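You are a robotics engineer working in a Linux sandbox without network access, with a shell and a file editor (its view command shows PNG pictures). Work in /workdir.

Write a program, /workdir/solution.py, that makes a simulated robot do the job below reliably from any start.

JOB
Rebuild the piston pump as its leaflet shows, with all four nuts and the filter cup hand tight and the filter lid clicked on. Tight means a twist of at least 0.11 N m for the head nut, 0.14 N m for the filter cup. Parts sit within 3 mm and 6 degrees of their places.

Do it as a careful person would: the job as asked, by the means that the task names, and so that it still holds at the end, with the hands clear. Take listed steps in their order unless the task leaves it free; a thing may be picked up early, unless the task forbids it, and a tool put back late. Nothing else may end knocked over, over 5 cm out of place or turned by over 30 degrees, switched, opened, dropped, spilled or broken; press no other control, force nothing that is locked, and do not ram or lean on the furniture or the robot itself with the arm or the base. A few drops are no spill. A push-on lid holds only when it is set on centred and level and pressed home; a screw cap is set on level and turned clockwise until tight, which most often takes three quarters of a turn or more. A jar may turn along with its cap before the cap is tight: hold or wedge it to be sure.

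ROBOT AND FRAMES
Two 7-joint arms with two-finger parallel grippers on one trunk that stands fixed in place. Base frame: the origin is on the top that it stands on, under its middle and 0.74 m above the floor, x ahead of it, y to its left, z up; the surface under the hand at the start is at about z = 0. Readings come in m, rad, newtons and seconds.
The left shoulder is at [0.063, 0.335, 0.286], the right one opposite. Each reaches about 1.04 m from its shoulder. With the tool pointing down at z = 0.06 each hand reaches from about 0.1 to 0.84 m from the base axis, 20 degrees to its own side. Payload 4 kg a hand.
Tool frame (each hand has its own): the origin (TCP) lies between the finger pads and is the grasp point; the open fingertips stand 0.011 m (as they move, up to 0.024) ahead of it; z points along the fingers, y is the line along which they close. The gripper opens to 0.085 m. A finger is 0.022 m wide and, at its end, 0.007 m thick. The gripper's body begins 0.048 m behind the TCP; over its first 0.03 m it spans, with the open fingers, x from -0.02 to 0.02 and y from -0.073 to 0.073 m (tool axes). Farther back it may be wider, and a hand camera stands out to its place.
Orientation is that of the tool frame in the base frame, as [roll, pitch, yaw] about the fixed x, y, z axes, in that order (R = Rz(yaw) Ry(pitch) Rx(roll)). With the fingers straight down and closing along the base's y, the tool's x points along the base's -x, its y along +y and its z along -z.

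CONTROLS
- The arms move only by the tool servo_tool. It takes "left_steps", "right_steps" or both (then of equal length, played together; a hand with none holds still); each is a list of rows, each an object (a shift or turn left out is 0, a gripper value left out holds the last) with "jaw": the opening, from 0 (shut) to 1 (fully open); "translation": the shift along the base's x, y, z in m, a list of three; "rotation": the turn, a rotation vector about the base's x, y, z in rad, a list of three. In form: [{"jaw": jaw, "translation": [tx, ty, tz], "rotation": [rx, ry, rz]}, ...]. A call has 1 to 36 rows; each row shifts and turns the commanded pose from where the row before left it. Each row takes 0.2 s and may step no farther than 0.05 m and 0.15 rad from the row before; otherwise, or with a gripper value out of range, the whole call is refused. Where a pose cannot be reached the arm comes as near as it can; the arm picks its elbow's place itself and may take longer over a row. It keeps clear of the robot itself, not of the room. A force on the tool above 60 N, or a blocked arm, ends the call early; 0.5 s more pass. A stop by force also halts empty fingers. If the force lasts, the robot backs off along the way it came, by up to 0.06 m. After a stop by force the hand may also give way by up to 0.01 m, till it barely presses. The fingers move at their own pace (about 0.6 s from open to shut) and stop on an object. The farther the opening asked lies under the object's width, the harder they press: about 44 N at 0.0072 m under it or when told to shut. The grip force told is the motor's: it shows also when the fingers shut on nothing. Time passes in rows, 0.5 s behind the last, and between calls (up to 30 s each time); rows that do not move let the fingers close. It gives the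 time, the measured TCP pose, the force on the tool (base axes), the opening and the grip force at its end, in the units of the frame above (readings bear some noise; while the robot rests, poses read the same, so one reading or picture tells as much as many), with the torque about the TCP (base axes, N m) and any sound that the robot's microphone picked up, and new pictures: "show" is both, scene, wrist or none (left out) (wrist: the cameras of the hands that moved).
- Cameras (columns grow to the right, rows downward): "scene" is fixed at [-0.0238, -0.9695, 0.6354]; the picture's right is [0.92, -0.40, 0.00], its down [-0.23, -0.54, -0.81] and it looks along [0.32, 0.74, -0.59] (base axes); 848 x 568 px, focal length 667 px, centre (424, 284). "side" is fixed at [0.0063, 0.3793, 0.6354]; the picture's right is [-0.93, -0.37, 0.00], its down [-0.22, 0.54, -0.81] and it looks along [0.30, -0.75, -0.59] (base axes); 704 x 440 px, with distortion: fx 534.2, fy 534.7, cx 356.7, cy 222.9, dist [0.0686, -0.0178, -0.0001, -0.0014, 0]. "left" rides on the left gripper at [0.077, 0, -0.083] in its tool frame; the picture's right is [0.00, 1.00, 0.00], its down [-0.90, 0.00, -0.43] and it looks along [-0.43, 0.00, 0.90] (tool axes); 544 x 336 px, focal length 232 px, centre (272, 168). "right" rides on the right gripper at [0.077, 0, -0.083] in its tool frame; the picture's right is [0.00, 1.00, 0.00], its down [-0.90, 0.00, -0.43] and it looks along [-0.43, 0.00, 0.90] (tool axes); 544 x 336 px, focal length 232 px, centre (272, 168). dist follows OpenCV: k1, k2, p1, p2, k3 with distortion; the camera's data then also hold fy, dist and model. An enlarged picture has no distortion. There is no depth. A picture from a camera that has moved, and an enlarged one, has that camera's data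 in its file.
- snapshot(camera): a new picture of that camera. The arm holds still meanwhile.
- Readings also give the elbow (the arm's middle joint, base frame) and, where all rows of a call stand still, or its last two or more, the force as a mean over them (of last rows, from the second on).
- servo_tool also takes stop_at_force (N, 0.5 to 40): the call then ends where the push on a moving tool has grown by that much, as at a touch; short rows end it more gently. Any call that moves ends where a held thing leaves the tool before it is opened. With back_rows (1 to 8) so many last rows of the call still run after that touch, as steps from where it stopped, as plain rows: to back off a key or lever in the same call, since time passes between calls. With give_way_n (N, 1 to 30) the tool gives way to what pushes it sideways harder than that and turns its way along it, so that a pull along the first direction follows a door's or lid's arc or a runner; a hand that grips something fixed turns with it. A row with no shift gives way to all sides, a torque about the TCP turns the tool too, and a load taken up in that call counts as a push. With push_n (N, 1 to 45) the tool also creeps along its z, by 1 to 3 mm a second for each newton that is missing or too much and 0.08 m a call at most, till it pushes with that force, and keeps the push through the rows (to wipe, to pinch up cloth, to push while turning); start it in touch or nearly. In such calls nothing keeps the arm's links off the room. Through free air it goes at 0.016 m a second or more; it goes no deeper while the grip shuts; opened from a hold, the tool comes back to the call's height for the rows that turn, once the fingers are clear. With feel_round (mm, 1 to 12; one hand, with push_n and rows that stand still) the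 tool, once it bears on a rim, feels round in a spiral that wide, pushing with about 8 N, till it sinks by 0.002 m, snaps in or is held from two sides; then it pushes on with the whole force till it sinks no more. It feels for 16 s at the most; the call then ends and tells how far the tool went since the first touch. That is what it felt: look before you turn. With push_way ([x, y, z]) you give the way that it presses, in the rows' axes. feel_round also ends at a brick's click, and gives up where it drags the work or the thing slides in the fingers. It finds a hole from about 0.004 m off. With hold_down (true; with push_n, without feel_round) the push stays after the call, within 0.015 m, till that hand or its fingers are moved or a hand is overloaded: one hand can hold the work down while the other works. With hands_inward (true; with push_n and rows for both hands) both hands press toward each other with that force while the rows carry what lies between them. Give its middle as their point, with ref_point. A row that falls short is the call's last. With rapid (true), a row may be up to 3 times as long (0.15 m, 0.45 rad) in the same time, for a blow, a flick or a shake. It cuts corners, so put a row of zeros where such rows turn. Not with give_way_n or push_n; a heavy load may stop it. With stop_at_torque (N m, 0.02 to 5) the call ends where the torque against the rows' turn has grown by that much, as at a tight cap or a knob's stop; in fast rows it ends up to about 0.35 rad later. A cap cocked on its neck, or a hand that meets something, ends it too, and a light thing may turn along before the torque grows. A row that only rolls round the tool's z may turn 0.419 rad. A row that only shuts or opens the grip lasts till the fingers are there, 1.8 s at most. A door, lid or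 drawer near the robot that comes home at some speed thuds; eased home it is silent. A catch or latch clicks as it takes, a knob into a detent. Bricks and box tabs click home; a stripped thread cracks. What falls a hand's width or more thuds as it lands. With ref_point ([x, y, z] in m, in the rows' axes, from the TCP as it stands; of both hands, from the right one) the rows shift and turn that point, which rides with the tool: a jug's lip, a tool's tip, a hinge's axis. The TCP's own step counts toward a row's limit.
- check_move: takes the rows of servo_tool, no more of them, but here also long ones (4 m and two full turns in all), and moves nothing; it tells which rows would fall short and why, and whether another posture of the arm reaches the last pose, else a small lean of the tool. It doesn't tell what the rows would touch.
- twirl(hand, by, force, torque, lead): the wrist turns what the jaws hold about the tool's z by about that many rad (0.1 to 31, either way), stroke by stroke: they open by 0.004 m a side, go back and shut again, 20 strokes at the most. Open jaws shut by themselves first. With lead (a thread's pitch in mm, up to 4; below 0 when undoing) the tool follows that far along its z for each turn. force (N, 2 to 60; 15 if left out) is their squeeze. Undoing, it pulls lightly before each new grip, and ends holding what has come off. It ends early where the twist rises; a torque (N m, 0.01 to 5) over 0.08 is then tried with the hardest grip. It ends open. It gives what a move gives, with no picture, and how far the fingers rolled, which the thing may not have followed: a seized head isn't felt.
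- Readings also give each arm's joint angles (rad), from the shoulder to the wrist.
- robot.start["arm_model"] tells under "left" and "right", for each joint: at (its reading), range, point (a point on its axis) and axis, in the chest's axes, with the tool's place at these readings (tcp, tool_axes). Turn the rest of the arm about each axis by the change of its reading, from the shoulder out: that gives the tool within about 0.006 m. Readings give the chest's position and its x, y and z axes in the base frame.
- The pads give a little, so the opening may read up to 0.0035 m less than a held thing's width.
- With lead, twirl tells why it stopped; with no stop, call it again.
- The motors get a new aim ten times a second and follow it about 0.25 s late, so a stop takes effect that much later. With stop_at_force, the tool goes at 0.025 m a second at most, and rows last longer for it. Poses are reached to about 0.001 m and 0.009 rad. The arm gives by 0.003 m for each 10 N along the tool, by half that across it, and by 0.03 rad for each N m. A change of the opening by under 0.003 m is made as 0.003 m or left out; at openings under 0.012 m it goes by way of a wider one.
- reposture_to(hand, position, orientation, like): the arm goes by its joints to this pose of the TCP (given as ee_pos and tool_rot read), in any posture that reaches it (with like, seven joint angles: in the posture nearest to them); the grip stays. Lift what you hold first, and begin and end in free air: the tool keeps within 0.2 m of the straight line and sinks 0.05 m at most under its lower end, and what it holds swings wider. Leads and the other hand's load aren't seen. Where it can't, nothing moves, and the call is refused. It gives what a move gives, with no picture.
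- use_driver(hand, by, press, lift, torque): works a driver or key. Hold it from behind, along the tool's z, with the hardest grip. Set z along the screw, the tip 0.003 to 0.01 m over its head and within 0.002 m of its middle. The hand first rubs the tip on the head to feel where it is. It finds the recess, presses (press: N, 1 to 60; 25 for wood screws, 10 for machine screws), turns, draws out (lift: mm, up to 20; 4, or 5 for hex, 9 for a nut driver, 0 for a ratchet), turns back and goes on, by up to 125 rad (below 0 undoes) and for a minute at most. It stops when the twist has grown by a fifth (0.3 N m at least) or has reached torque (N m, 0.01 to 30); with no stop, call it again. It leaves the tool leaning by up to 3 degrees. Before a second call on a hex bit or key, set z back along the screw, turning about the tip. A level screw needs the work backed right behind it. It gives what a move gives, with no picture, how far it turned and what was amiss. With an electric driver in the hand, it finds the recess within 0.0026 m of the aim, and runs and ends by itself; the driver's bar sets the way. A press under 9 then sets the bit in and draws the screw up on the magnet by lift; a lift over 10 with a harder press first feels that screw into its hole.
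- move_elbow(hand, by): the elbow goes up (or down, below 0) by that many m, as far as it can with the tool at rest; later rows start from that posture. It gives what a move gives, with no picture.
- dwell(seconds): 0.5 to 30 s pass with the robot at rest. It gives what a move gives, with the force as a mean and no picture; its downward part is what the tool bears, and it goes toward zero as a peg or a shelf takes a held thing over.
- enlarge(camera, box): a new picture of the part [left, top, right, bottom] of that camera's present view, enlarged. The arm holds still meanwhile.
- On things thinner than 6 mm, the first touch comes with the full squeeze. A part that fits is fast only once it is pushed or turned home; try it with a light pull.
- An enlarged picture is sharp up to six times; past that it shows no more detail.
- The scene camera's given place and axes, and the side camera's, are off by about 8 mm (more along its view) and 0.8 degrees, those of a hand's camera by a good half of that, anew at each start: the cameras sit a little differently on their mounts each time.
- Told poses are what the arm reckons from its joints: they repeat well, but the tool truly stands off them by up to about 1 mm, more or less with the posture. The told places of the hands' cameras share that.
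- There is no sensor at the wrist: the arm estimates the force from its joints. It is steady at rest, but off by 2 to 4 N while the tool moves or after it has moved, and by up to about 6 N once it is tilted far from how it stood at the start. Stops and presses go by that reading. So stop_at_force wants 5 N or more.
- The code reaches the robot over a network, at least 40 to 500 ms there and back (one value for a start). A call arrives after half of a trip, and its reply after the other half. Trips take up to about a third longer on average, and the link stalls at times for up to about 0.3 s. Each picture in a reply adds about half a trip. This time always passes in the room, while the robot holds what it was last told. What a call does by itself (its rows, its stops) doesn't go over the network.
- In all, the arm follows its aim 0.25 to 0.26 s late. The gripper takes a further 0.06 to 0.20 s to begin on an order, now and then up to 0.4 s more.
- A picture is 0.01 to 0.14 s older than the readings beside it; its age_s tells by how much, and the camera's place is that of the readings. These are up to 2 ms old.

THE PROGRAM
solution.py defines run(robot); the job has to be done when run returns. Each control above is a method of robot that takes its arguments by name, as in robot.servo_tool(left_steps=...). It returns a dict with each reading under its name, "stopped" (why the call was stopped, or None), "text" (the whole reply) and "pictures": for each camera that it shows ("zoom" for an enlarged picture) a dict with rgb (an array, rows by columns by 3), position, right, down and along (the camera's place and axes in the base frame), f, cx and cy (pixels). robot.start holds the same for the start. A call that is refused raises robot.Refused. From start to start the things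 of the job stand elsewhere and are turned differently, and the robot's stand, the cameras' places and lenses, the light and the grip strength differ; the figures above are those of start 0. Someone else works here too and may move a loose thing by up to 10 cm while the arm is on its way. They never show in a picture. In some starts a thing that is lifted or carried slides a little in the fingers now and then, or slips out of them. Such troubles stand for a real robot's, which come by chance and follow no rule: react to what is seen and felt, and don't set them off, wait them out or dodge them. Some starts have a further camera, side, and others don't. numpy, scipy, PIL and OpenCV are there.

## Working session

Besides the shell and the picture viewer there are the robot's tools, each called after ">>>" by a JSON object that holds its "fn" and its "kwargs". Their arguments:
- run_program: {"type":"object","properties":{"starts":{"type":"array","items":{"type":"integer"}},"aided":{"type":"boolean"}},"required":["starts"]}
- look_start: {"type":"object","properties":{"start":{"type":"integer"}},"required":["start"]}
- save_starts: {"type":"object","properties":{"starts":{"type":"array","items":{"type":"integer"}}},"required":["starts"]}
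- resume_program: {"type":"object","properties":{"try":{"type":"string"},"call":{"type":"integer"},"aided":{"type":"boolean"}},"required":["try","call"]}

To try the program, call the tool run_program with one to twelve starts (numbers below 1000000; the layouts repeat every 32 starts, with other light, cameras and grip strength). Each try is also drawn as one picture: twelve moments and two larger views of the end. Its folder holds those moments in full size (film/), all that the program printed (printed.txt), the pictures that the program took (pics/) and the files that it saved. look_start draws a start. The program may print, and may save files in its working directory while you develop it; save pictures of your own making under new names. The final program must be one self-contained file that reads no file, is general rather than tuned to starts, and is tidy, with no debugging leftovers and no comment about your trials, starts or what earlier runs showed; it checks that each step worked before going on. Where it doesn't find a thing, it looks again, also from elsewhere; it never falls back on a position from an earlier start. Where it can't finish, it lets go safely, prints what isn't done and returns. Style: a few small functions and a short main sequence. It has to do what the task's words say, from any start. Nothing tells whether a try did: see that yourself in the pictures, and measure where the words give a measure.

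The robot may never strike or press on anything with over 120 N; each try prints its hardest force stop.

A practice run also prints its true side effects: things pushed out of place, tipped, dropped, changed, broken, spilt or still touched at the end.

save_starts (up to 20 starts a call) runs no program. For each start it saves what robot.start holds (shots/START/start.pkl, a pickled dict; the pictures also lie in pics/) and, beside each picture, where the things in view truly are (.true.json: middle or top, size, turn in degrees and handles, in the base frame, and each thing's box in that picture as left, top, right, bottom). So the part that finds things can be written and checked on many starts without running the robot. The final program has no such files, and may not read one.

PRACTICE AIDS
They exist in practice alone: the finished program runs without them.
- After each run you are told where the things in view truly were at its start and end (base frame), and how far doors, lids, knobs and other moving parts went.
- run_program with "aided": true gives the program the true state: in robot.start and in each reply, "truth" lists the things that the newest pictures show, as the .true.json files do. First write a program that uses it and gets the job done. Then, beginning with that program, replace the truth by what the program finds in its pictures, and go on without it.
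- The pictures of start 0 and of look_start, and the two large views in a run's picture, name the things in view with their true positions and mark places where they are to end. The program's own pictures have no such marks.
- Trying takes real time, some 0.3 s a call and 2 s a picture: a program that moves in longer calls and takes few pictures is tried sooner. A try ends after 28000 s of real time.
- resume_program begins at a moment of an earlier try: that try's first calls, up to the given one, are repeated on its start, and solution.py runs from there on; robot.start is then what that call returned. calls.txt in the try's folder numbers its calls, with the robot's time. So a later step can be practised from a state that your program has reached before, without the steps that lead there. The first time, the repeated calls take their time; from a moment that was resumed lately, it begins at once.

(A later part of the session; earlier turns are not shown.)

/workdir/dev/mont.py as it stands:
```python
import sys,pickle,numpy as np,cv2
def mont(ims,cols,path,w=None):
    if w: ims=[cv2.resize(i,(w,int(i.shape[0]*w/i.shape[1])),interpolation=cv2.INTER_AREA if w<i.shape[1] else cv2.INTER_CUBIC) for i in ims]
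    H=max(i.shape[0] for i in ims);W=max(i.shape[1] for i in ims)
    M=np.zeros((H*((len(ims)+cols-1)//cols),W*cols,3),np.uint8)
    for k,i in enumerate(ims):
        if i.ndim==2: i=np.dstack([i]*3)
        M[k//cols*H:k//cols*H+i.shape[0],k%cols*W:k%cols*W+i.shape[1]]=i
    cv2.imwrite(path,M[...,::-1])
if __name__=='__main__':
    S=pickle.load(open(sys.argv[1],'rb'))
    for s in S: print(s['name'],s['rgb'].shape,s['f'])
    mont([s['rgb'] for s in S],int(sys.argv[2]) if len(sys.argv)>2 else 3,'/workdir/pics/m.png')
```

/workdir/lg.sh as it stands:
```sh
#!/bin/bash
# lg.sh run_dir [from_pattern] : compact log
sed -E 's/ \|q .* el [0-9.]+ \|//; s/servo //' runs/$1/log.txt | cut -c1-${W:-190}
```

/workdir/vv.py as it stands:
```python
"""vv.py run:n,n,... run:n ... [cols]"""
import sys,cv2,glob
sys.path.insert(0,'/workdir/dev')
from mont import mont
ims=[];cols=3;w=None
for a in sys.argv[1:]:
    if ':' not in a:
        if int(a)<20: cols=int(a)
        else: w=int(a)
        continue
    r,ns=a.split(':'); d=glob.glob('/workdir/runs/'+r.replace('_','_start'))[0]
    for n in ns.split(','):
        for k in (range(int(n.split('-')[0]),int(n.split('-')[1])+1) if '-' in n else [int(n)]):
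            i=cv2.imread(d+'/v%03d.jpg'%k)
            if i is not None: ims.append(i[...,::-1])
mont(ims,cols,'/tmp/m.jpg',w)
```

```bash
cd /workdir; ./lg.sh 024_start74 | sed -n '/STEP 0/,/STEP 1/p' | grep -v "found" | cut -c1-170
```

```text
STEP 0 finned cylinder call 30 real 64
  #32 73.6 10  [137.4 -17.8 161. ] F [0.1, 0.0, -1.1] Mz 0.05 w 85.1 0.1
  #33 77.0 2 {'stop_at_force': 14} [137.6 -17.3  98. ] F [-0.6, 0.5, 0.6] Mz 0.15 w 85.1 0.0
 fit hover finned cylinder [137.05 -17.67   0.  ] yaw 93.3 tilt [0. 0.] moved [-0.55 -0.3   0.  ] score 0.84
 fit 1 recognise [137.01 -17.68  -0.09] yaw 93.3 tilt [0. 0.] score 0.84
  #36 79.4 2  [137.8 -16.7  62.2] F [-0.1, -0.5, 0.6] Mz 0.17 w 85.1 0.1
  #37 81.4 6 {'stop_at_force': 8} [137.3 -17.2  36.7] F [-1.2, -0.4, -0.5] Mz 0.16 w 85.1 0.1
  #38 83.1 2  [137.4 -17.3  37.1] F [-0.5, -0.7, -1.1] Mz 0.15 w 77.9 26.6
  #39 84.5 3  [137.7 -16.8  77.9] F [-0.3, -0.8, -2.8] Mz -0.08 w 77.9 27.0
  #40 87.6 7  [ 269.1 -104.   187.7] F [0.2, 0.4, -2.9] Mz 0.11 w 77.9 26.9
 fit 2 measure_load [ 268.8  -104.48  150.19] yaw 90.4 tilt [0.11 0.21] score 0.79
 fit  measure_load(free) [ 268.65 -104.45  150.17] yaw 90.4 tilt [0.32 0.16] score 0.82
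 fit 3 measure_pump [ 330.09 -105.05   -0.12] yaw 90.1 tilt [0. 0.] score 0.65
  #43 90.4 3  [ 330.5 -105.   186.5] F [0.1, -0.7, -3.6] Mz 0.2 w 77.9 26.6
  #44 91.7 1 {'stop_at_force': 10} [ 330.  -105.2  175.3] F [-0.5, -0.4, -3.9] Mz 0.26 w 77.9 26.2
 fit 4 measure_load [ 329.54 -105.18  137.94] yaw 90.2 tilt [0.08 0.17] score 0.80
 fit  measure_load(free) [ 329.54 -105.02  137.94] yaw 90.0 tilt [ 0.08 -0.1 ] score 0.82
  #46 93.3 1  [ 330.  -105.   175.6] F [-0.5, -0.3, -3.7] Mz 0.26 w 77.9 27.1
 fit 5 measure_load [ 329.62 -105.19  138.09] yaw 90.2 tilt [0.15 0.26] score 0.78
 fit  measure_load(free) [ 329.68 -104.99  138.1 ] yaw 90.0 tilt [ 0.06 -0.1 ] score 0.82
  #48 96.6 9 {'stop_at_force': 7} [ 330.4 -104.7  167. ] F [-0.8, -1.1, -3.2] Mz 0.16 w 77.9 27.1
  #49 100.8 16 {'stop_at_force': 12} [ 330.8 -105.2   90.5] F [0.7, -0.6, -3.1] Mz 0.1 w 77.9 27.3
  #50 102.6 7 {'stop_at_force': 7} [ 330.7 -105.1   90.1] F [-0.4, -1.8, -3.5] Mz 0.0 w 77.9 26.7 stopped in row 5 (right hand): the force on the tool changed by as much 
 fit 6 measure_load [ 330.06 -105.34   52.85] yaw 90.2 tilt [0.19 0.25] score 0.66
 fit  measure_load(free) [ 330.25 -105.11   52.88] yaw 90.0 tilt [-0.08 -0.18] score 0.73
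  #52 114.7 2 {'push_n': 9, 'feel_round': 3, 'push_way': [0, 0, -1]} [ 330.9 -105.5   90. ] F [0.0, -0.9, -2.3] Mz 0.19 w 77.9 26.6 the right tool went since the first to
  #53 116.5 6 {'stop_at_force': 7} [ 331.  -105.4   90.1] F [0.0, -1.2, -3.4] Mz 0.17 w 77.9 26.7 stopped in row 4 (right hand): the force on the tool changed by as much 
 fit 7 measure_load [ 330.92 -105.48   52.46] yaw 89.5 tilt [-0.53  0.18] score 0.59
 fit  measure_load(free) [ 330.62 -105.14   52.45] yaw 89.2 tilt [-0.04 -0.43] score 0.76
  #55 123.0 2 {'push_n': 9, 'feel_round': 3, 'push_way': [0, 0, -1]} [ 330.6 -105.9   89.9] F [0.9, 0.2, -2.3] Mz 0.0 w 77.9 26.2 the right tool went since the first touc
  #56 124.8 6 {'stop_at_force': 7} [ 330.7 -105.9   90. ] F [0.8, -0.9, -1.9] Mz 0.04 w 77.9 26.7 stopped in row 5 (right hand): the force on the tool changed by as much 
 fit 8 measure_load [ 330.47 -106.12   52.32] yaw 89.6 tilt [-0.21  0.27] score 0.58
 fit  measure_load(free) [ 330.2  -105.72   52.35] yaw 89.2 tilt [ 0.28 -0.49] score 0.75
  #58 142.9 2 {'push_n': 9, 'feel_round': 3, 'push_way': [0, 0, -1]} [ 328.1 -104.7   90.2] F [-4.5, -4.1, 8.4] Mz -0.84 w 77.9 26.5 the right tool went since the first t
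  #59 144.6 6 {'stop_at_force': 7} [ 328.  -104.8   90.1] F [-0.8, -0.5, -3.2] Mz 0.06 w 77.9 26.7 stopped in row 4 (right hand): the force on the tool changed by as much
 fit 9 measure_load [ 326.63 -105.19   51.88] yaw 90.1 tilt [-0.69  0.62] score 0.57
 fit  measure_load(free) [ 326.3  -104.97   51.85] yaw 89.9 tilt [-0.08  0.21] score 0.73
  #61 161.1 2 {'push_n': 9, 'feel_round': 3, 'push_way': [0, 0, -1]} [ 326.3 -104.3   89.6] F [0.2, -0.2, -2.1] Mz 0.06 w 77.9 27.1 the right tool went since the first to
PRINT Trying again: the finned cylinder does not go into its place.
 fit 10 measure_load [ 324.71 -105.05   50.96] yaw 90.4 tilt [-0.48  0.59] score 0.55
 fit  measure_load(free) [ 324.44 -104.55   50.97] yaw 89.9 tilt [-0.08 -0.29] score 0.72
  #64 166.0 10  [251.9 127.1 190. ] F [0.1, -0.8, -3.6] Mz 0.08 w 77.9 26.7
  #65 172.9 3 {'stop_at_force': 14} [251.8 129.3  57.9] F [0.3, 0.4, -4.3] Mz 0.1 w 77.9 26.8
 fit 11 measure_load [249.41 129.19  19.78] yaw 89.7 tilt [-0.17  1.02] score 0.57
 fit  measure_load(free) [248.98 129.52  19.73] yaw 89.3 tilt [0.5  0.42] score 0.81
  #67 176.7 12 {'stop_at_force': 6} [251.4 129.9  38.7] F [0.5, -0.2, -3.3] Mz 0.13 w 77.9 27.1 stopped in row 12 (right hand): the force on the tool changed by as much a
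  #68 178.1 2  [251.4 130.   38.8] F [0.4, 0.1, -0.6] Mz 0.08 w 85.1 0.1
  #69 180.7 7  [251.1 130.   99.5] F [0.6, -0.6, -1.0] Mz 0.09 w 85.1 0.1
  #71 184.8 14  [250.6 129.8 161.3] F [0.5, -0.2, 0.1] Mz 0.01 w 68.3 0.1
  #72 188.0 2 {'stop_at_force': 14} [249.7 130.1 103.2] F [-0.2, -1.4, 0.2] Mz 0.22 w 68.3 0.1
 fit hover finned cylinder [249.16 129.95   0.  ] yaw 89.3 tilt [0. 0.] moved [-0.59 -0.15 -0.32] score 0.82
 fit 12 recognise [249.16 129.93  -0.03] yaw 89.3 tilt [0. 0.] score 0.83
  #75 190.3 2  [249.5 130.5  69. ] F [-0.6, -1.0, -0.1] Mz 0.25 w 68.3 0.0
  #76 192.3 6 {'stop_at_force': 8} [249.6 130.2  43.9] F [-1.1, -0.3, 0.0] Mz -0.02 w 68.3 0.2
  #77 193.8 2  [249.5 130.   43.9] F [-1.1, -1.5, 0.9] Mz -0.04 w 56.1 26.8
  #78 195.2 3  [249.5 130.5  83.6] F [0.6, -0.8, -4.1] Mz 0.01 w 56.1 26.7
  #79 198.3 11  [ 329.8 -165.1  194.3] F [0.5, 0.0, -2.4] Mz 0.07 w 56.1 27.1
 fit 13 measure_load [ 329.47 -165.15  150.48] yaw 89.4 tilt [-0.32  0.12] score 0.79
 fit  measure_load(free) [ 329.52 -165.33  150.41] yaw 89.4 tilt [-0.39  0.34] score 0.82
 fit 14 measure_pump [ 324.66 -103.9    -0.01] yaw 89.9 tilt [0. 0.] score 0.64
  #82 201.0 3  [ 325.3 -103.8  193.1] F [0.2, -0.5, -2.6] Mz 0.12 w 56.1 27.2
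  #83 202.3 1 {'stop_at_force': 10} [ 325.8 -103.9  181.9] F [0.1, -0.1, -3.2] Mz 0.06 w 56.1 27.0
 fit 15 measure_load [ 325.05 -103.76  137.78] yaw 90.1 tilt [ 0.22 -0.29] score 0.80
 fit  measure_load(free) [ 325.22 -103.8   137.76] yaw 90.2 tilt [-0.05 -0.25] score 0.82
  #85 204.0 1  [ 325.8 -103.8  182.1] F [0.7, -0.2, -3.9] Mz 0.07 w 56.1 26.8
 fit 16 measure_load [ 325.09 -104.17  138.12] yaw 89.6 tilt [0.1  0.27] score 0.77
 fit  measure_load(free) [ 325.33 -104.08  138.16] yaw 89.7 tilt [-0.27  0.16] score 0.80
  #87 205.6 1  [ 325.8 -103.8  182.2] F [0.0, -1.4, -3.9] Mz 0.06 w 56.1 27.4
 fit 17 measure_load [ 324.74 -104.34  137.94] yaw 90.1 tilt [0.25 0.32] score 0.76
 fit  measure_load(free) [ 325.04 -104.22  137.98] yaw 90.2 tilt [-0.22  0.19] score 0.80
  #89 208.9 9 {'stop_at_force': 7} [ 325.2 -104.1  174.2] F [-0.5, -0.7, -2.7] Mz 0.08 w 56.1 26.6
  #90 213.0 16 {'stop_at_force': 12} [ 325.4 -103.8   96.5] F [0.6, -0.4, -3.2] Mz 0.27 w 56.1 26.9
  #91 215.3 6 {'stop_at_force': 7} [ 325.5 -103.9   93.9] F [0.1, -0.9, -0.9] Mz 0.25 w 56.1 27.1 stopped in row 6 (right hand): the force on the tool changed by as much 
 fit 18 measure_load [ 324.61 -104.09   49.95] yaw 90.1 tilt [0.38 0.35] score 0.65
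 fit  measure_load(free) [ 324.96 -104.03   49.92] yaw 90.2 tilt [-0.2  0.2] score 0.70
  #93 217.4 2  [ 325.5 -103.9   94. ] F [0.4, -0.8, 0.7] Mz 0.24 w 65.7 0.1
  #94 218.9 3  [ 324.4 -104.   153.8] F [0.1, -1.1, -1.4] Mz 0.12 w 65.7 0.1
 fit 19 seen_in_place [ 325.2  -103.93   49.89] yaw 90.1 tilt [0. 0.] score 0.80
STEP 1 piston call 95 real 188
```

```bash
cd /workdir; python vv.py 024_66:17,18 024_74:6,7,8,9
```

```text
(no output)
```

View /tmp/m.jpg

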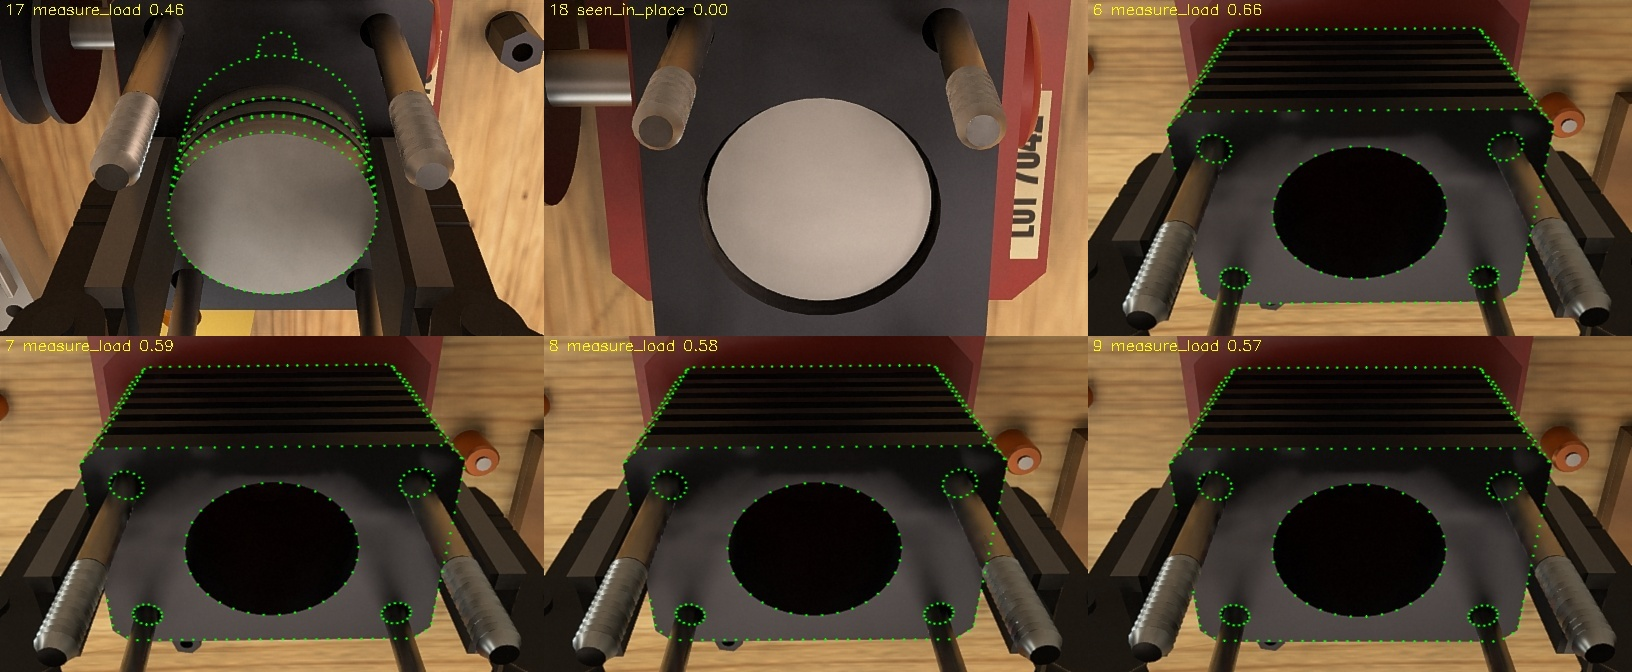

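```bash
cd /workdir && wc -l src/*.py dev/wrap.py && cat src/a_geom.py src/b_parts.py
```

```text
  114 src/a_geom.py
  103 src/b_parts.py
  152 src/c_fit.py
   78 src/d_find.py
  158 src/e_arm.py
  414 src/f_job.py
   75 dev/wrap.py
 1094 total
"""Rebuilds the piston pump with the right arm and its hand camera.

Lengths are in mm, angles in rad and poses are 4 x 4 matrices in the base frame.
"""
import functools
import itertools
from dataclasses import dataclass, replace

import cv2
import numpy as np
from scipy import ndimage
from scipy.spatial.transform import Rotation

# ---------------------------------------------------------------- geometry

UP = np.array([0.0, 0.0, 1.0])
inv, norm = np.linalg.inv, np.linalg.norm


def pose(at=(0, 0, 0), turn=(0, 0, 0)):
    matrix = np.eye(4)
    matrix[:3, :3], matrix[:3, 3] = cv2.Rodrigues(np.array(turn, float))[0], at
    return matrix


def apply(matrix, points):
    return np.asarray(points) @ matrix[:3, :3].T + matrix[:3, 3]


def moved(matrix, shift=(0, 0, 0), turn=(0, 0, 0)):
    """The pose turned about its own origin and shifted, both in base axes."""
    return pose(matrix[:3, 3] + shift, turn) @ pose(-matrix[:3, 3]) @ matrix


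def turn_between(a, b):
    return Rotation.from_matrix(b[:3, :3] @ a[:3, :3].T).as_rotvec()


def wrap(angle):
    return (angle + np.pi) % (2 * np.pi) - np.pi


def heading(angle):
    return np.array([np.cos(angle), np.sin(angle), 0.0])


def bearing(vector):
    return np.arctan2(vector[1], vector[0])


def disc(width, x=0, y=0, sides=32):
    angles = np.arange(sides) * 2 * np.pi / sides
    return np.c_[x + width / 2 * np.cos(angles), y + width / 2 * np.sin(angles)]


def slab(length, width, cut=0, x=0, y=0):
    """A rectangle with its corners cut."""
    a, b = length / 2, width / 2
    half = [(a, b - cut), (a - cut, b), (cut - a, b), (-a, b - cut)] if cut else [(a, b), (-a, b)]
    return np.r_[half, -np.array(half)] + (x, y)


class Shape:
    """Convex upright prisms (outline, bottom, top), and outlines (outline, height, facing) on their faces."""

    def __init__(self, solids, marks=()):
        self.solids, self.marks = list(solids), list(marks)
        self.corners = [np.array([(*p, z) for p in outline for z in ends]) for outline, *ends in solids]
        self.low, self.high = np.vstack(self.corners).min(0), np.vstack(self.corners).max(0)
        self.middle, self.radius = (self.low + self.high) / 2, norm(self.high - self.low) / 2
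        self.planes, rows = [], []

        def edge(a, b, face, other, limb=False):
            count = max(1, round(norm(b - a) / (0.35 + self.radius / 22)))
            for t in (np.arange(count) + 0.5) / count:
                rows.append(np.r_[a + t * (b - a), (b - a) / norm(b - a), face, other, limb])

        for outline, bottom, top in solids:
            flat = np.c_[outline, np.zeros(len(outline))]
            ahead = np.roll(flat, -1, 0)
            sides = np.cross(ahead - flat, UP) / norm(ahead - flat, axis=1)[:, None]
            self.planes.append((np.r_[sides, [UP, -UP]], np.r_[(sides * flat).sum(1), top, -bottom]))
            for a, b, side, before in zip(flat, ahead, sides, np.roll(sides, 1, 0)):
                edge(a + top * UP, b + top * UP, UP, side)
                edge(a + bottom * UP, b + bottom * UP, -UP, side)
                edge(a + bottom * UP, a + top * UP, side, before, len(outline) > 8)
        for outline, height, facing in marks:
            flat = np.c_[outline, np.full(len(outline), height)]
            for a, b in zip(flat, np.roll(flat, -1, 0)):
                edge(a, b, facing * UP, facing * UP)
        self.edges = np.array(rows)

    def hides(self, points, eye):
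        """Which points lie behind the shape, seen from the eye (all in the shape's frame)."""
        hidden = np.zeros(len(points), bool)
        for normals, offsets in self.planes:
            start, rate = points @ normals.T - offsets + 0.1, (eye - points) @ normals.T + 1e-9
            enter = np.where(rate < 0, -start / rate, 0).max(1)
            hidden |= np.maximum(enter, 0) < np.where(rate > 0, -start / rate, 1).min(1)
        return hidden

    def distance(self, points):
        """About how far the nearest of the points is from the shape (below 0 inside it)."""
        return min((points @ normals.T - offsets).max(1).min() for normals, offsets in self.planes)

    def visible_edges(self, eye):
        """Points on the edges that the eye sees, and the edges' directions there."""
        points, along, face, other, limb = np.split(self.edges, [3, 6, 9, 12], axis=1)
        front, other_front = ((eye - points) * face).sum(1) > 0, ((eye - points) * other).sum(1) > 0
        seen = np.where(limb[:, 0] > 0, front != other_front, front | other_front)
        seen[seen] = ~self.hides(points[seen], eye)
        return points[seen], along[seen]


# ---------------------------------------------------------------- the things on the bench

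# Sets of weights on a pixel's log colour, taken relative to the bench's. Each gives about 1 for that paint.
GREY, RED, BRASS = [(-2.6, 0, 2.6)], [(1, -2, 1)], [(-3, 6, -3)]
COPPER, BROWN = [(3.5, -2.3, -1.2), (3, 1.5, -4.5)], [(10, -20, 10), (20, -20, 0)]
UPRIGHT, LYING, UPSIDE_DOWN = 0, np.pi / 2, np.pi


@dataclass(eq=False)
class Kind:
    name: str
    shape: Shape
    paint: list
    period: float = 0     # the turn about its axis after which it looks the same; 0 for round ones
    count: int = 1
    tips: float = 0       # how high on it the fingertips end
    tilts: tuple = (UPRIGHT,)

    def resting(self, at, yaw, tilt=UPRIGHT):
        """The pose in which it lies with its middle over this point of a level surface."""
        turned = pose(turn=yaw * UP) @ pose(turn=(tilt, 0, 0))
        offset = np.r_[apply(turned, self.shape.middle)[:2], apply(turned, np.vstack(self.shape.corners))[:, 2].min()]
        return pose(at - offset) @ turned


@dataclass(eq=False)
class Thing:
    kind: Kind
    where: np.ndarray
    score: float = 1.0

    @property
    def middle(self):
        return apply(self.where, self.kind.shape.middle)

    @property
    def corners(self):
        return apply(self.where, np.vstack(self.kind.shape.corners))

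    @property
    def yaw(self):
        return bearing(self.where[:, 0])

    def width(self, tool):
        """How wide its main body is between the fingers of a hand in this pose."""
        return np.ptp(apply(self.where, self.kind.shape.corners[0]) @ tool[:3, 1])

    def distance(self, points):
        return self.kind.shape.distance(apply(inv(self.where), points))

    def add(self, part):
        """Takes a part that now sits on this thing into its shape."""
        on = inv(self.where) @ part.where
        own, new = self.kind.shape, part.kind.shape
        solids = [(outline @ on[:2, :2].T + on[:2, 3], low + on[2, 3], top + on[2, 3]) for outline, low, top in new.solids]
        marks = [(outline @ on[:2, :2].T + on[:2, 3], height + on[2, 3], facing) for outline, height, facing in new.marks]
        self.kind = replace(self.kind, shape=Shape(own.solids + solids, own.marks + marks))


STUDS = [(30, 19), (-30, -19), (30, -19), (-30, 19)]
POCKETS = [(11.5, 0), (-11.5, 0)]
DECK = slab(78, 56, 4)


def stud_holes(*heights):
    return [(disc(7.1, *stud, 16), z, 1 if z else -1) for stud in STUDS for z in heights]


CRANKCASE = Kind("crankcase", Shape(
    [(slab(132, 108, 8), 0, 12), (slab(96, 76, 10), 12, 50)] + [(disc(5.7, *stud, 10), 50, 133.3) for stud in STUDS],
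    [(disc(30), 50, 1)]), RED, np.pi)
CYLINDER = Kind("finned cylinder", Shape(
    [(DECK, 0, 44)], stud_holes(0, 44) + [(disc(39), 44, 1), (disc(39), 0, -1)]), GREY, np.pi, 1, 24)
PISTON = Kind("piston", Shape(
    [(disc(36.9), 61.3, 65.8), (disc(37.6), 55.8, 61.3), (disc(37.6), 39.7, 55.8), (disc(10, sides=12), 0, 39.7)]),
    GREY, 0, 1, 54)
PLATE = Kind("valve plate", Shape(
    [(DECK, 0, 8)], stud_holes(0, 8) + [(disc(16.2, *at, 20), 8, 1) for at in POCKETS]), BRASS, np.pi, 1, 1.5)
VALVE = Kind("disc valve", Shape(
    [(disc(15), 0, 14.1), (disc(6.1, sides=12), 15, 16.5)]), COPPER, 0, 2, 6, (UPRIGHT, LYING))
HEAD = Kind("cylinder head", Shape(
    [(DECK, 0, 20), (disc(20, sides=16), 20, 26), (disc(11.5, sides=12), 26, 34.5)],
    stud_holes(0, 20)), GREY, np.pi, 1, 4)
NUT = Kind("head nut", Shape(
    [(disc(15, sides=6), 1.2, 16), (disc(15, sides=18), 0, 1.2)],
    [(disc(6.8, sides=16), 16, 1), (disc(6.8, sides=16), 0, -1)]), GREY, np.pi / 3, 4, 6, (UPRIGHT, LYING))
CUP = Kind("filter cup", Shape(
    [(disc(50), 0, 30)], [(disc(44), 30, 1), (disc(12, sides=16), 0, -1)]), GREY, 0, 1, 12)
FILTER = Kind("pleated filter", Shape(
    [(disc(41.8), 0, 26)], [(disc(23), 26, 1), (disc(23), 0, -1)]), COPPER, 0, 1, 17)
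LID = Kind("filter lid", Shape(
    [(disc(57), 0, 14.5)], [(disc(22), 18, 1), (disc(51), 0, -1)]), GREY, 0, 1, 3)
PARTS = [CYLINDER, PISTON, PLATE, VALVE, HEAD, NUT, CUP, FILTER, LID]

NUT_BLOCK = Kind("nut block", Shape([(slab(150, 104), 0, 11)]), BROWN, np.pi)
PISTON_BLOCK = Kind("piston block", Shape([(slab(60, 60), 0, 31)], [(disc(14, sides=16), 31, 1)]), BROWN, np.pi / 2)
LEAFLET = Kind("leaflet", Shape(
    [(slab(24, 420, x=12), 0, 16)] + [(slab(193 - x, 420, x=(193 + x) / 2), 0, 1.37 * (x + 12)) for x in range(12, 190, 24)]),
    GREY, 2 * np.pi)
POLE = Thing(Kind("camera pole", Shape(
    [(disc(104), 0, 95), (slab(150, 64), 60, 115), (slab(100, 56, x=-30), 115, 280)]), GREY), np.eye(4))
```

```bash
cd /workdir && cat src/c_fit.py src/d_find.py
```

```text
# ---------------------------------------------------------------- pictures and model fitting

def sample(image, pixels):
    pixels = np.atleast_3d(pixels.astype(np.float32)).reshape(len(pixels), -1, 2)
    return cv2.remap(image, pixels, None, cv2.INTER_LINEAR, borderMode=cv2.BORDER_REPLICATE)


def contrast(change, level):
    """Relative change of colour. Hue counts most, since grain and shadows hardly alter it."""
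    change = change / (level + 20)
    bright = change.mean(-1, keepdims=True)
    return np.sqrt(bright[..., 0] ** 2 + 4 * ((change - bright) ** 2).sum(-1))


class View:
    """A picture of the hand camera, with the camera's pose and the things that may hide others in it."""

    def __init__(self, picture, mount):
        self.rgb = picture["rgb"].astype(np.float32)
        self.focal, self.centre = picture["f"], np.array([picture["cx"], picture["cy"]]) - 0.5
        self.told = pose(np.array(picture["position"]) * 1000)
        self.told[:3, :3] = Rotation.from_matrix(np.c_[picture["right"], picture["down"], picture["along"]]).as_matrix()
        self.camera, self.screens, self.ridge_maps = self.told @ mount, [], {}

    def project(self, points):
        local = apply(inv(self.camera), points)
        return self.focal * local[..., :2] / np.maximum(local[..., 2:], 1) + self.centre

    def lift(self, pixel, height):
        """The point at this height that the pixel shows."""
        ray = self.camera[:3, :3] @ np.r_[(np.array(pixel) - self.centre) / self.focal, 1]
        return self.camera[:3, 3] + ray * (height - self.camera[2, 3]) / ray[2]

    def scale(self, point):
        """Pixels per mm at a point."""
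        return self.focal / max(apply(inv(self.camera), point)[2], 1)

    def shows(self, points, margin=3):
        pixels = self.project(points)
        inside = ((pixels > margin) & (pixels < np.array(self.rgb.shape[1::-1]) - margin)).all(-1)
        for screen in self.screens:
            own = inv(screen.where)
            inside[inside] = ~screen.kind.shape.hides(apply(own, points[inside]), apply(own, self.camera[:3, 3]))
        return inside

    def edges(self, shape, where):
        """The shape's visible edge points, their pixels and the edges' normals in the picture."""
        points, along = shape.visible_edges(apply(inv(where), self.camera[:3, 3]))
        points, along = apply(where, points), along @ where[:3, :3].T
        pixels = self.project(points)
        step = self.project(points + along) - pixels
        length = norm(step, axis=1)
        keep = self.shows(points) & (length > 0.25 * self.scale(where[:3, 3]))
        return points[keep], pixels[keep], step[keep, ::-1] * (1, -1) / length[keep, None]

    def ridges(self, blur):
        """Edge strength (0 to 1) across each of eight directions."""
        if blur not in self.ridge_maps:
            soft = cv2.GaussianBlur(self.rgb, None, blur)
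            dy, dx = np.gradient(soft * 2.5 * blur, axis=(0, 1))
            strong = np.array([contrast(dx * c + dy * s, soft) for c, s, _ in
                               (heading(k * np.pi / 8).astype(np.float32) for k in range(8))])
            strong = np.maximum(strong - 0.7 * np.roll(strong, 4, 0), 0)
            self.ridge_maps[blur] = strong / (strong + 0.2)
        return self.ridge_maps[blur]

    def match(self, pixels, normals, reach):
        """How far along each normal the picture's edge lies, and how clear it is (0 to 1)."""
        steps = np.arange(-int(reach) - 3, int(reach) + 4)
        line = pixels[:, None] + steps[:, None] * normals[:, None]
        aside = normals[:, None, ::-1] * (1, -1)
        colours = sum(sample(self.rgb, line + k * aside) for k in (-1, 0, 1)) / 3
        colours = ndimage.gaussian_filter1d(colours, 0.8, axis=1)
        strength = contrast(1.5 * (colours[:, 2:] - colours[:, :-2]), colours.mean(1, keepdims=True))
        left, mid, right = strength[:, :-2], strength[:, 1:-1], strength[:, 2:]
        shift = steps[2:-2] + 0.5 * (right - left) / np.maximum(2 * mid - left - right, 1e-6)
        clear = np.where((mid >= left) & (mid > right), mid ** 2 / (mid ** 2 + 0.15 ** 2), 0)
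        best = np.arange(len(pixels)), (clear / (1 + (shift / reach) ** 2)).argmax(1)
        return np.clip(shift[best], -reach - 2, reach + 2), clear[best]


def search(view, shape, guesses, reach):
    """Slides each guessed pose level by up to reach; gives the one whose edges lie best on the picture's."""
    best = 0, guesses[0]
    for where in guesses:
        middle = apply(where, shape.middle)
        span = reach * view.scale(middle)
        stride = 1 if span < 14 else 2 if span < 50 else 3
        _, pixels, normals = view.edges(shape, where)
        if len(pixels) < 12:
            continue
        thin = slice(None, None, 1 + len(pixels) // 160)
        ways = np.round(np.arctan2(normals[thin, 1], normals[thin, 0]) * 8 / np.pi).astype(int) % 8
        steps = np.arange(-int(span / stride) - 1, int(span / stride) + 2) * stride
        maps = view.ridges(0.3 + 0.7 * stride)
        columns, rows = (np.clip(np.round(pixels[thin, k]).astype(int)[:, None] + steps, 0, maps.shape[2 - k] - 1)
                         for k in (0, 1))
        scores = maps[ways[:, None, None], rows[:, :, None], columns[:, None, :]].mean(0)
        row, column = np.unravel_index(scores.argmax(), scores.shape)
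        if scores.max() > best[0]:
            pixel = view.project(middle) + (steps[column], steps[row])
            best = scores.max(), moved(where, view.lift(pixel, middle[2]) - middle)
    return best[1]


def edge_equations(view, shape, where, reach):
    """Weighted rows that tie a small shift and turn of the shape to the edges found, and how well these agree."""
    points, pixels, normals = view.edges(shape, where)
    if len(points) < 12:
        return np.zeros((0, 3)), np.zeros((0, 3)), np.zeros(0), 0.0
    shift, clear = view.match(pixels, normals, reach)
    local = apply(inv(view.camera), points)
    slope = np.c_[normals, -(normals * local[:, :2]).sum(1) / local[:, 2]] * view.focal / local[:, 2:]
    weight = np.sqrt(clear / (1 + (shift / (0.4 * reach)) ** 2))
    agreement = np.mean(clear * np.exp(-(shift / max(1.2, 0.25 * view.scale(where[:3, 3]))) ** 2))
    return points, slope @ view.camera[:3, :3].T * weight[:, None], shift * weight, agreement


FLAT, LEVEL, FREE = (1, 1, 0, 0, 0, 1), (1, 1, 1, 0, 0, 1), (1, 1, 1, 1, 1, 1)


def refine(views, shape, where, freedom=LEVEL, reaches=(6, 4, 3, 2, 2)):
    """Fits the pose (its free shifts and turns, in base axes) to the edges. Gives it and their agreement."""
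    for reach in reaches:
        middle = apply(where, shape.middle)
        points, slopes, shifts, agreements = zip(*(edge_equations(view, shape, where, reach) for view in views))
        points, slopes, shifts = np.vstack(points), np.vstack(slopes), np.concatenate(shifts)
        rows = np.c_[slopes, np.cross(points - middle, slopes) / shape.radius] * freedom
        step = np.linalg.solve(rows.T @ rows + 0.5 * np.eye(6), rows.T @ shifts)
        where = pose(middle + step[:3], step[3:] / shape.radius) @ pose(-middle) @ where
    return where, np.mean(agreements)


def fit_mount(views, shape, where):
    """Fits how the camera sits on the hand together with the pose of a shape that stands on the bench."""
    mount, stiffness = np.eye(4), np.repeat([0.5, 0.5, 0.5, 8], 3)
    for reach in (16, 12, 9, 6, 5, 4, 3, 3, 2, 2, 2):
        rows, shifts, agreements = [], [], []
        for view in views:
            view.camera = view.told @ mount
            points, slopes, shift, agreement = edge_equations(view, shape, where, reach)
            seen, seen_slopes = apply(inv(view.camera), points), slopes @ view.camera[:3, :3]
            rows.append(np.c_[np.c_[slopes, np.cross(points - where[:3, 3], slopes) / 100] * FLAT,
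                              -seen_slopes, -np.cross(seen, seen_slopes) / 100])
            shifts.append(shift), agreements.append(agreement)
        rows, shifts = np.vstack(rows), np.concatenate(shifts)
        off = np.r_[np.zeros(6), mount[:3, 3], 100 * turn_between(np.eye(4), mount)]
        step = np.linalg.solve(rows.T @ rows + np.diag(stiffness), rows.T @ shifts - stiffness * off)
        where, mount = moved(where, step[:3], step[3:6] / 100), mount @ pose(step[6:9], step[9:] / 100)
    return mount, where, np.mean(agreements)


# ---------------------------------------------------------------- finding things

CELL, CORNER, CELLS = 2, np.array([-120, -860]), (420, 620)
LEVELS = (0, 11.5)      # a part stands on the bench or on one of the blocks


def paint_map(views, paint, height):
    """A plan of the bench that tells how much of this paint the views show at this height."""
    bench = np.median(np.log([view.rgb[::8, ::8] + 10 for view in views]), (0, 1, 2))
    plane = np.array([[CELL, 0, CORNER[0]], [0, CELL, CORNER[1]], [0, 0, height], [0, 0, 1]])
    total = 0
    for view in views:
        tint = np.log(cv2.GaussianBlur(view.rgb, None, 0.7) + 10) - bench
        likeness = np.clip((tint @ np.transpose(paint)).min(2), 0, 1)
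        clear = np.ones(likeness.shape, np.float32)
        for corners in (apply(screen.where, solid) for screen in view.screens for solid in screen.kind.shape.corners):
            if apply(inv(view.camera), corners)[:, 2].min() > 5:
                cv2.fillConvexPoly(clear, cv2.convexHull(view.project(corners).astype(np.int32)), 0)
        lens = np.c_[view.focal * np.eye(3, 2), np.r_[view.centre, 1]]
        total += cv2.warpPerspective(np.dstack([likeness * clear, clear]).astype(np.float32),
                                     lens @ inv(view.camera)[:3] @ plane, CELLS,
                                     flags=cv2.INTER_LINEAR | cv2.WARP_INVERSE_MAP)
    return total[..., 0] / np.maximum(total[..., 1], 1)


def spots(views, kind, count, yaws):
    """The places (x, y, yaw, strength) where a patch of the kind's paint has the outline of its main body."""
    outline, _, top = kind.shape.solids[0]
    plan, half = paint_map(views, kind.paint, top), int(norm(outline, axis=1).max() / CELL) + 8
    responses = []
    for yaw in yaws:
        corners = apply(pose(turn=yaw * UP), kind.shape.corners[0])[::2, :2] / CELL + half
        inside = cv2.fillConvexPoly(np.zeros((2 * half + 1,) * 2), (corners * 16).astype(np.int32), 1, shift=4)
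        gap = ndimage.distance_transform_edt(1 - inside)
        ring = (gap > 1.5) & (gap < 6)
        responses.append(cv2.filter2D(plan, -1, inside / inside.sum() - ring / ring.sum(), borderType=0))
    best, turn = np.max(responses, 0), np.argmax(responses, 0)
    rows, columns = np.nonzero((best == ndimage.maximum_filter(best, half)) & (best > 0.12))
    found = np.c_[np.c_[columns, rows] * CELL + CORNER, yaws[turn[rows, columns]], best[rows, columns]]
    return found[np.argsort(-found[:, 3])[:count]]


def identify(views, kind, at, yaw, reach):
    """The thing of this kind near the place that agrees best with the views, on whichever level and side it lies."""
    corners = Thing(kind, kind.resting(np.r_[at[:2], 0], yaw)).corners
    shares = np.array([view.shows(corners).mean() for view in views])
    views = [view for view, share in zip(views, shares) if share >= max(0.9 * shares.max(), 0.4)]
    found = [Thing(kind, kind.resting(np.r_[at[:2], 0], yaw), 0.0)]
    for level, tilt in itertools.product(LEVELS if kind in PARTS else [0], kind.tilts if views else []):
        nearest = max(views, key=lambda view: view.scale(corners[0]))
        turns = np.arange(0, 2 * np.pi, np.pi / 12) if tilt else np.arange(-3, 4) * 2.2 / kind.shape.radius if kind.period else [0]
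        guesses = [kind.resting(np.r_[at[:2], level], yaw + turn, tilt) for turn in turns]
        found.append(Thing(kind, *refine(views, kind.shape, search(nearest, kind.shape, guesses, reach), FLAT)))
    return max(found, key=lambda thing: thing.score)


def find(views, kinds):
    """The things of these kinds that the views may show, the likeliest first, and no two in one place."""
    found, kept = [], []
    for kind in kinds:
        yaws = np.arange(0, kind.period, 0.1) if kind.period > 1.1 else np.zeros(1)
        for x, y, yaw, strength in spots(views, kind, 10 + 3 * kind.count, yaws):
            found.append(identify(views, kind, (x, y), yaw, 12))
            found[-1].strength = strength
            found[-1].score *= min(1, 0.5 + strength)
    for thing in sorted(found, key=lambda thing: -thing.score):
        if thing.score > 0.25 and all(other.distance(thing.middle[None]) > 3 for other in kept):
            kept.append(thing)
    return kept


def find_leaflet(views, pump):
    """The leaflet stands on a wedge behind the pump and faces the robot; it is found by its lower edge."""
    found = spots(views, LEAFLET, 9, np.arange(-0.3, 0.31, 0.03))
    found = sorted(found[(found[:, 3] > 0.2) & (found[:, 0] > pump[0, 3])], key=lambda spot: norm(spot[:2] - pump[:2, 3]))
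    return [Thing(LEAFLET, pose((x, y, 0), yaw * UP), strength) for x, y, yaw, strength in found[:1]]
```

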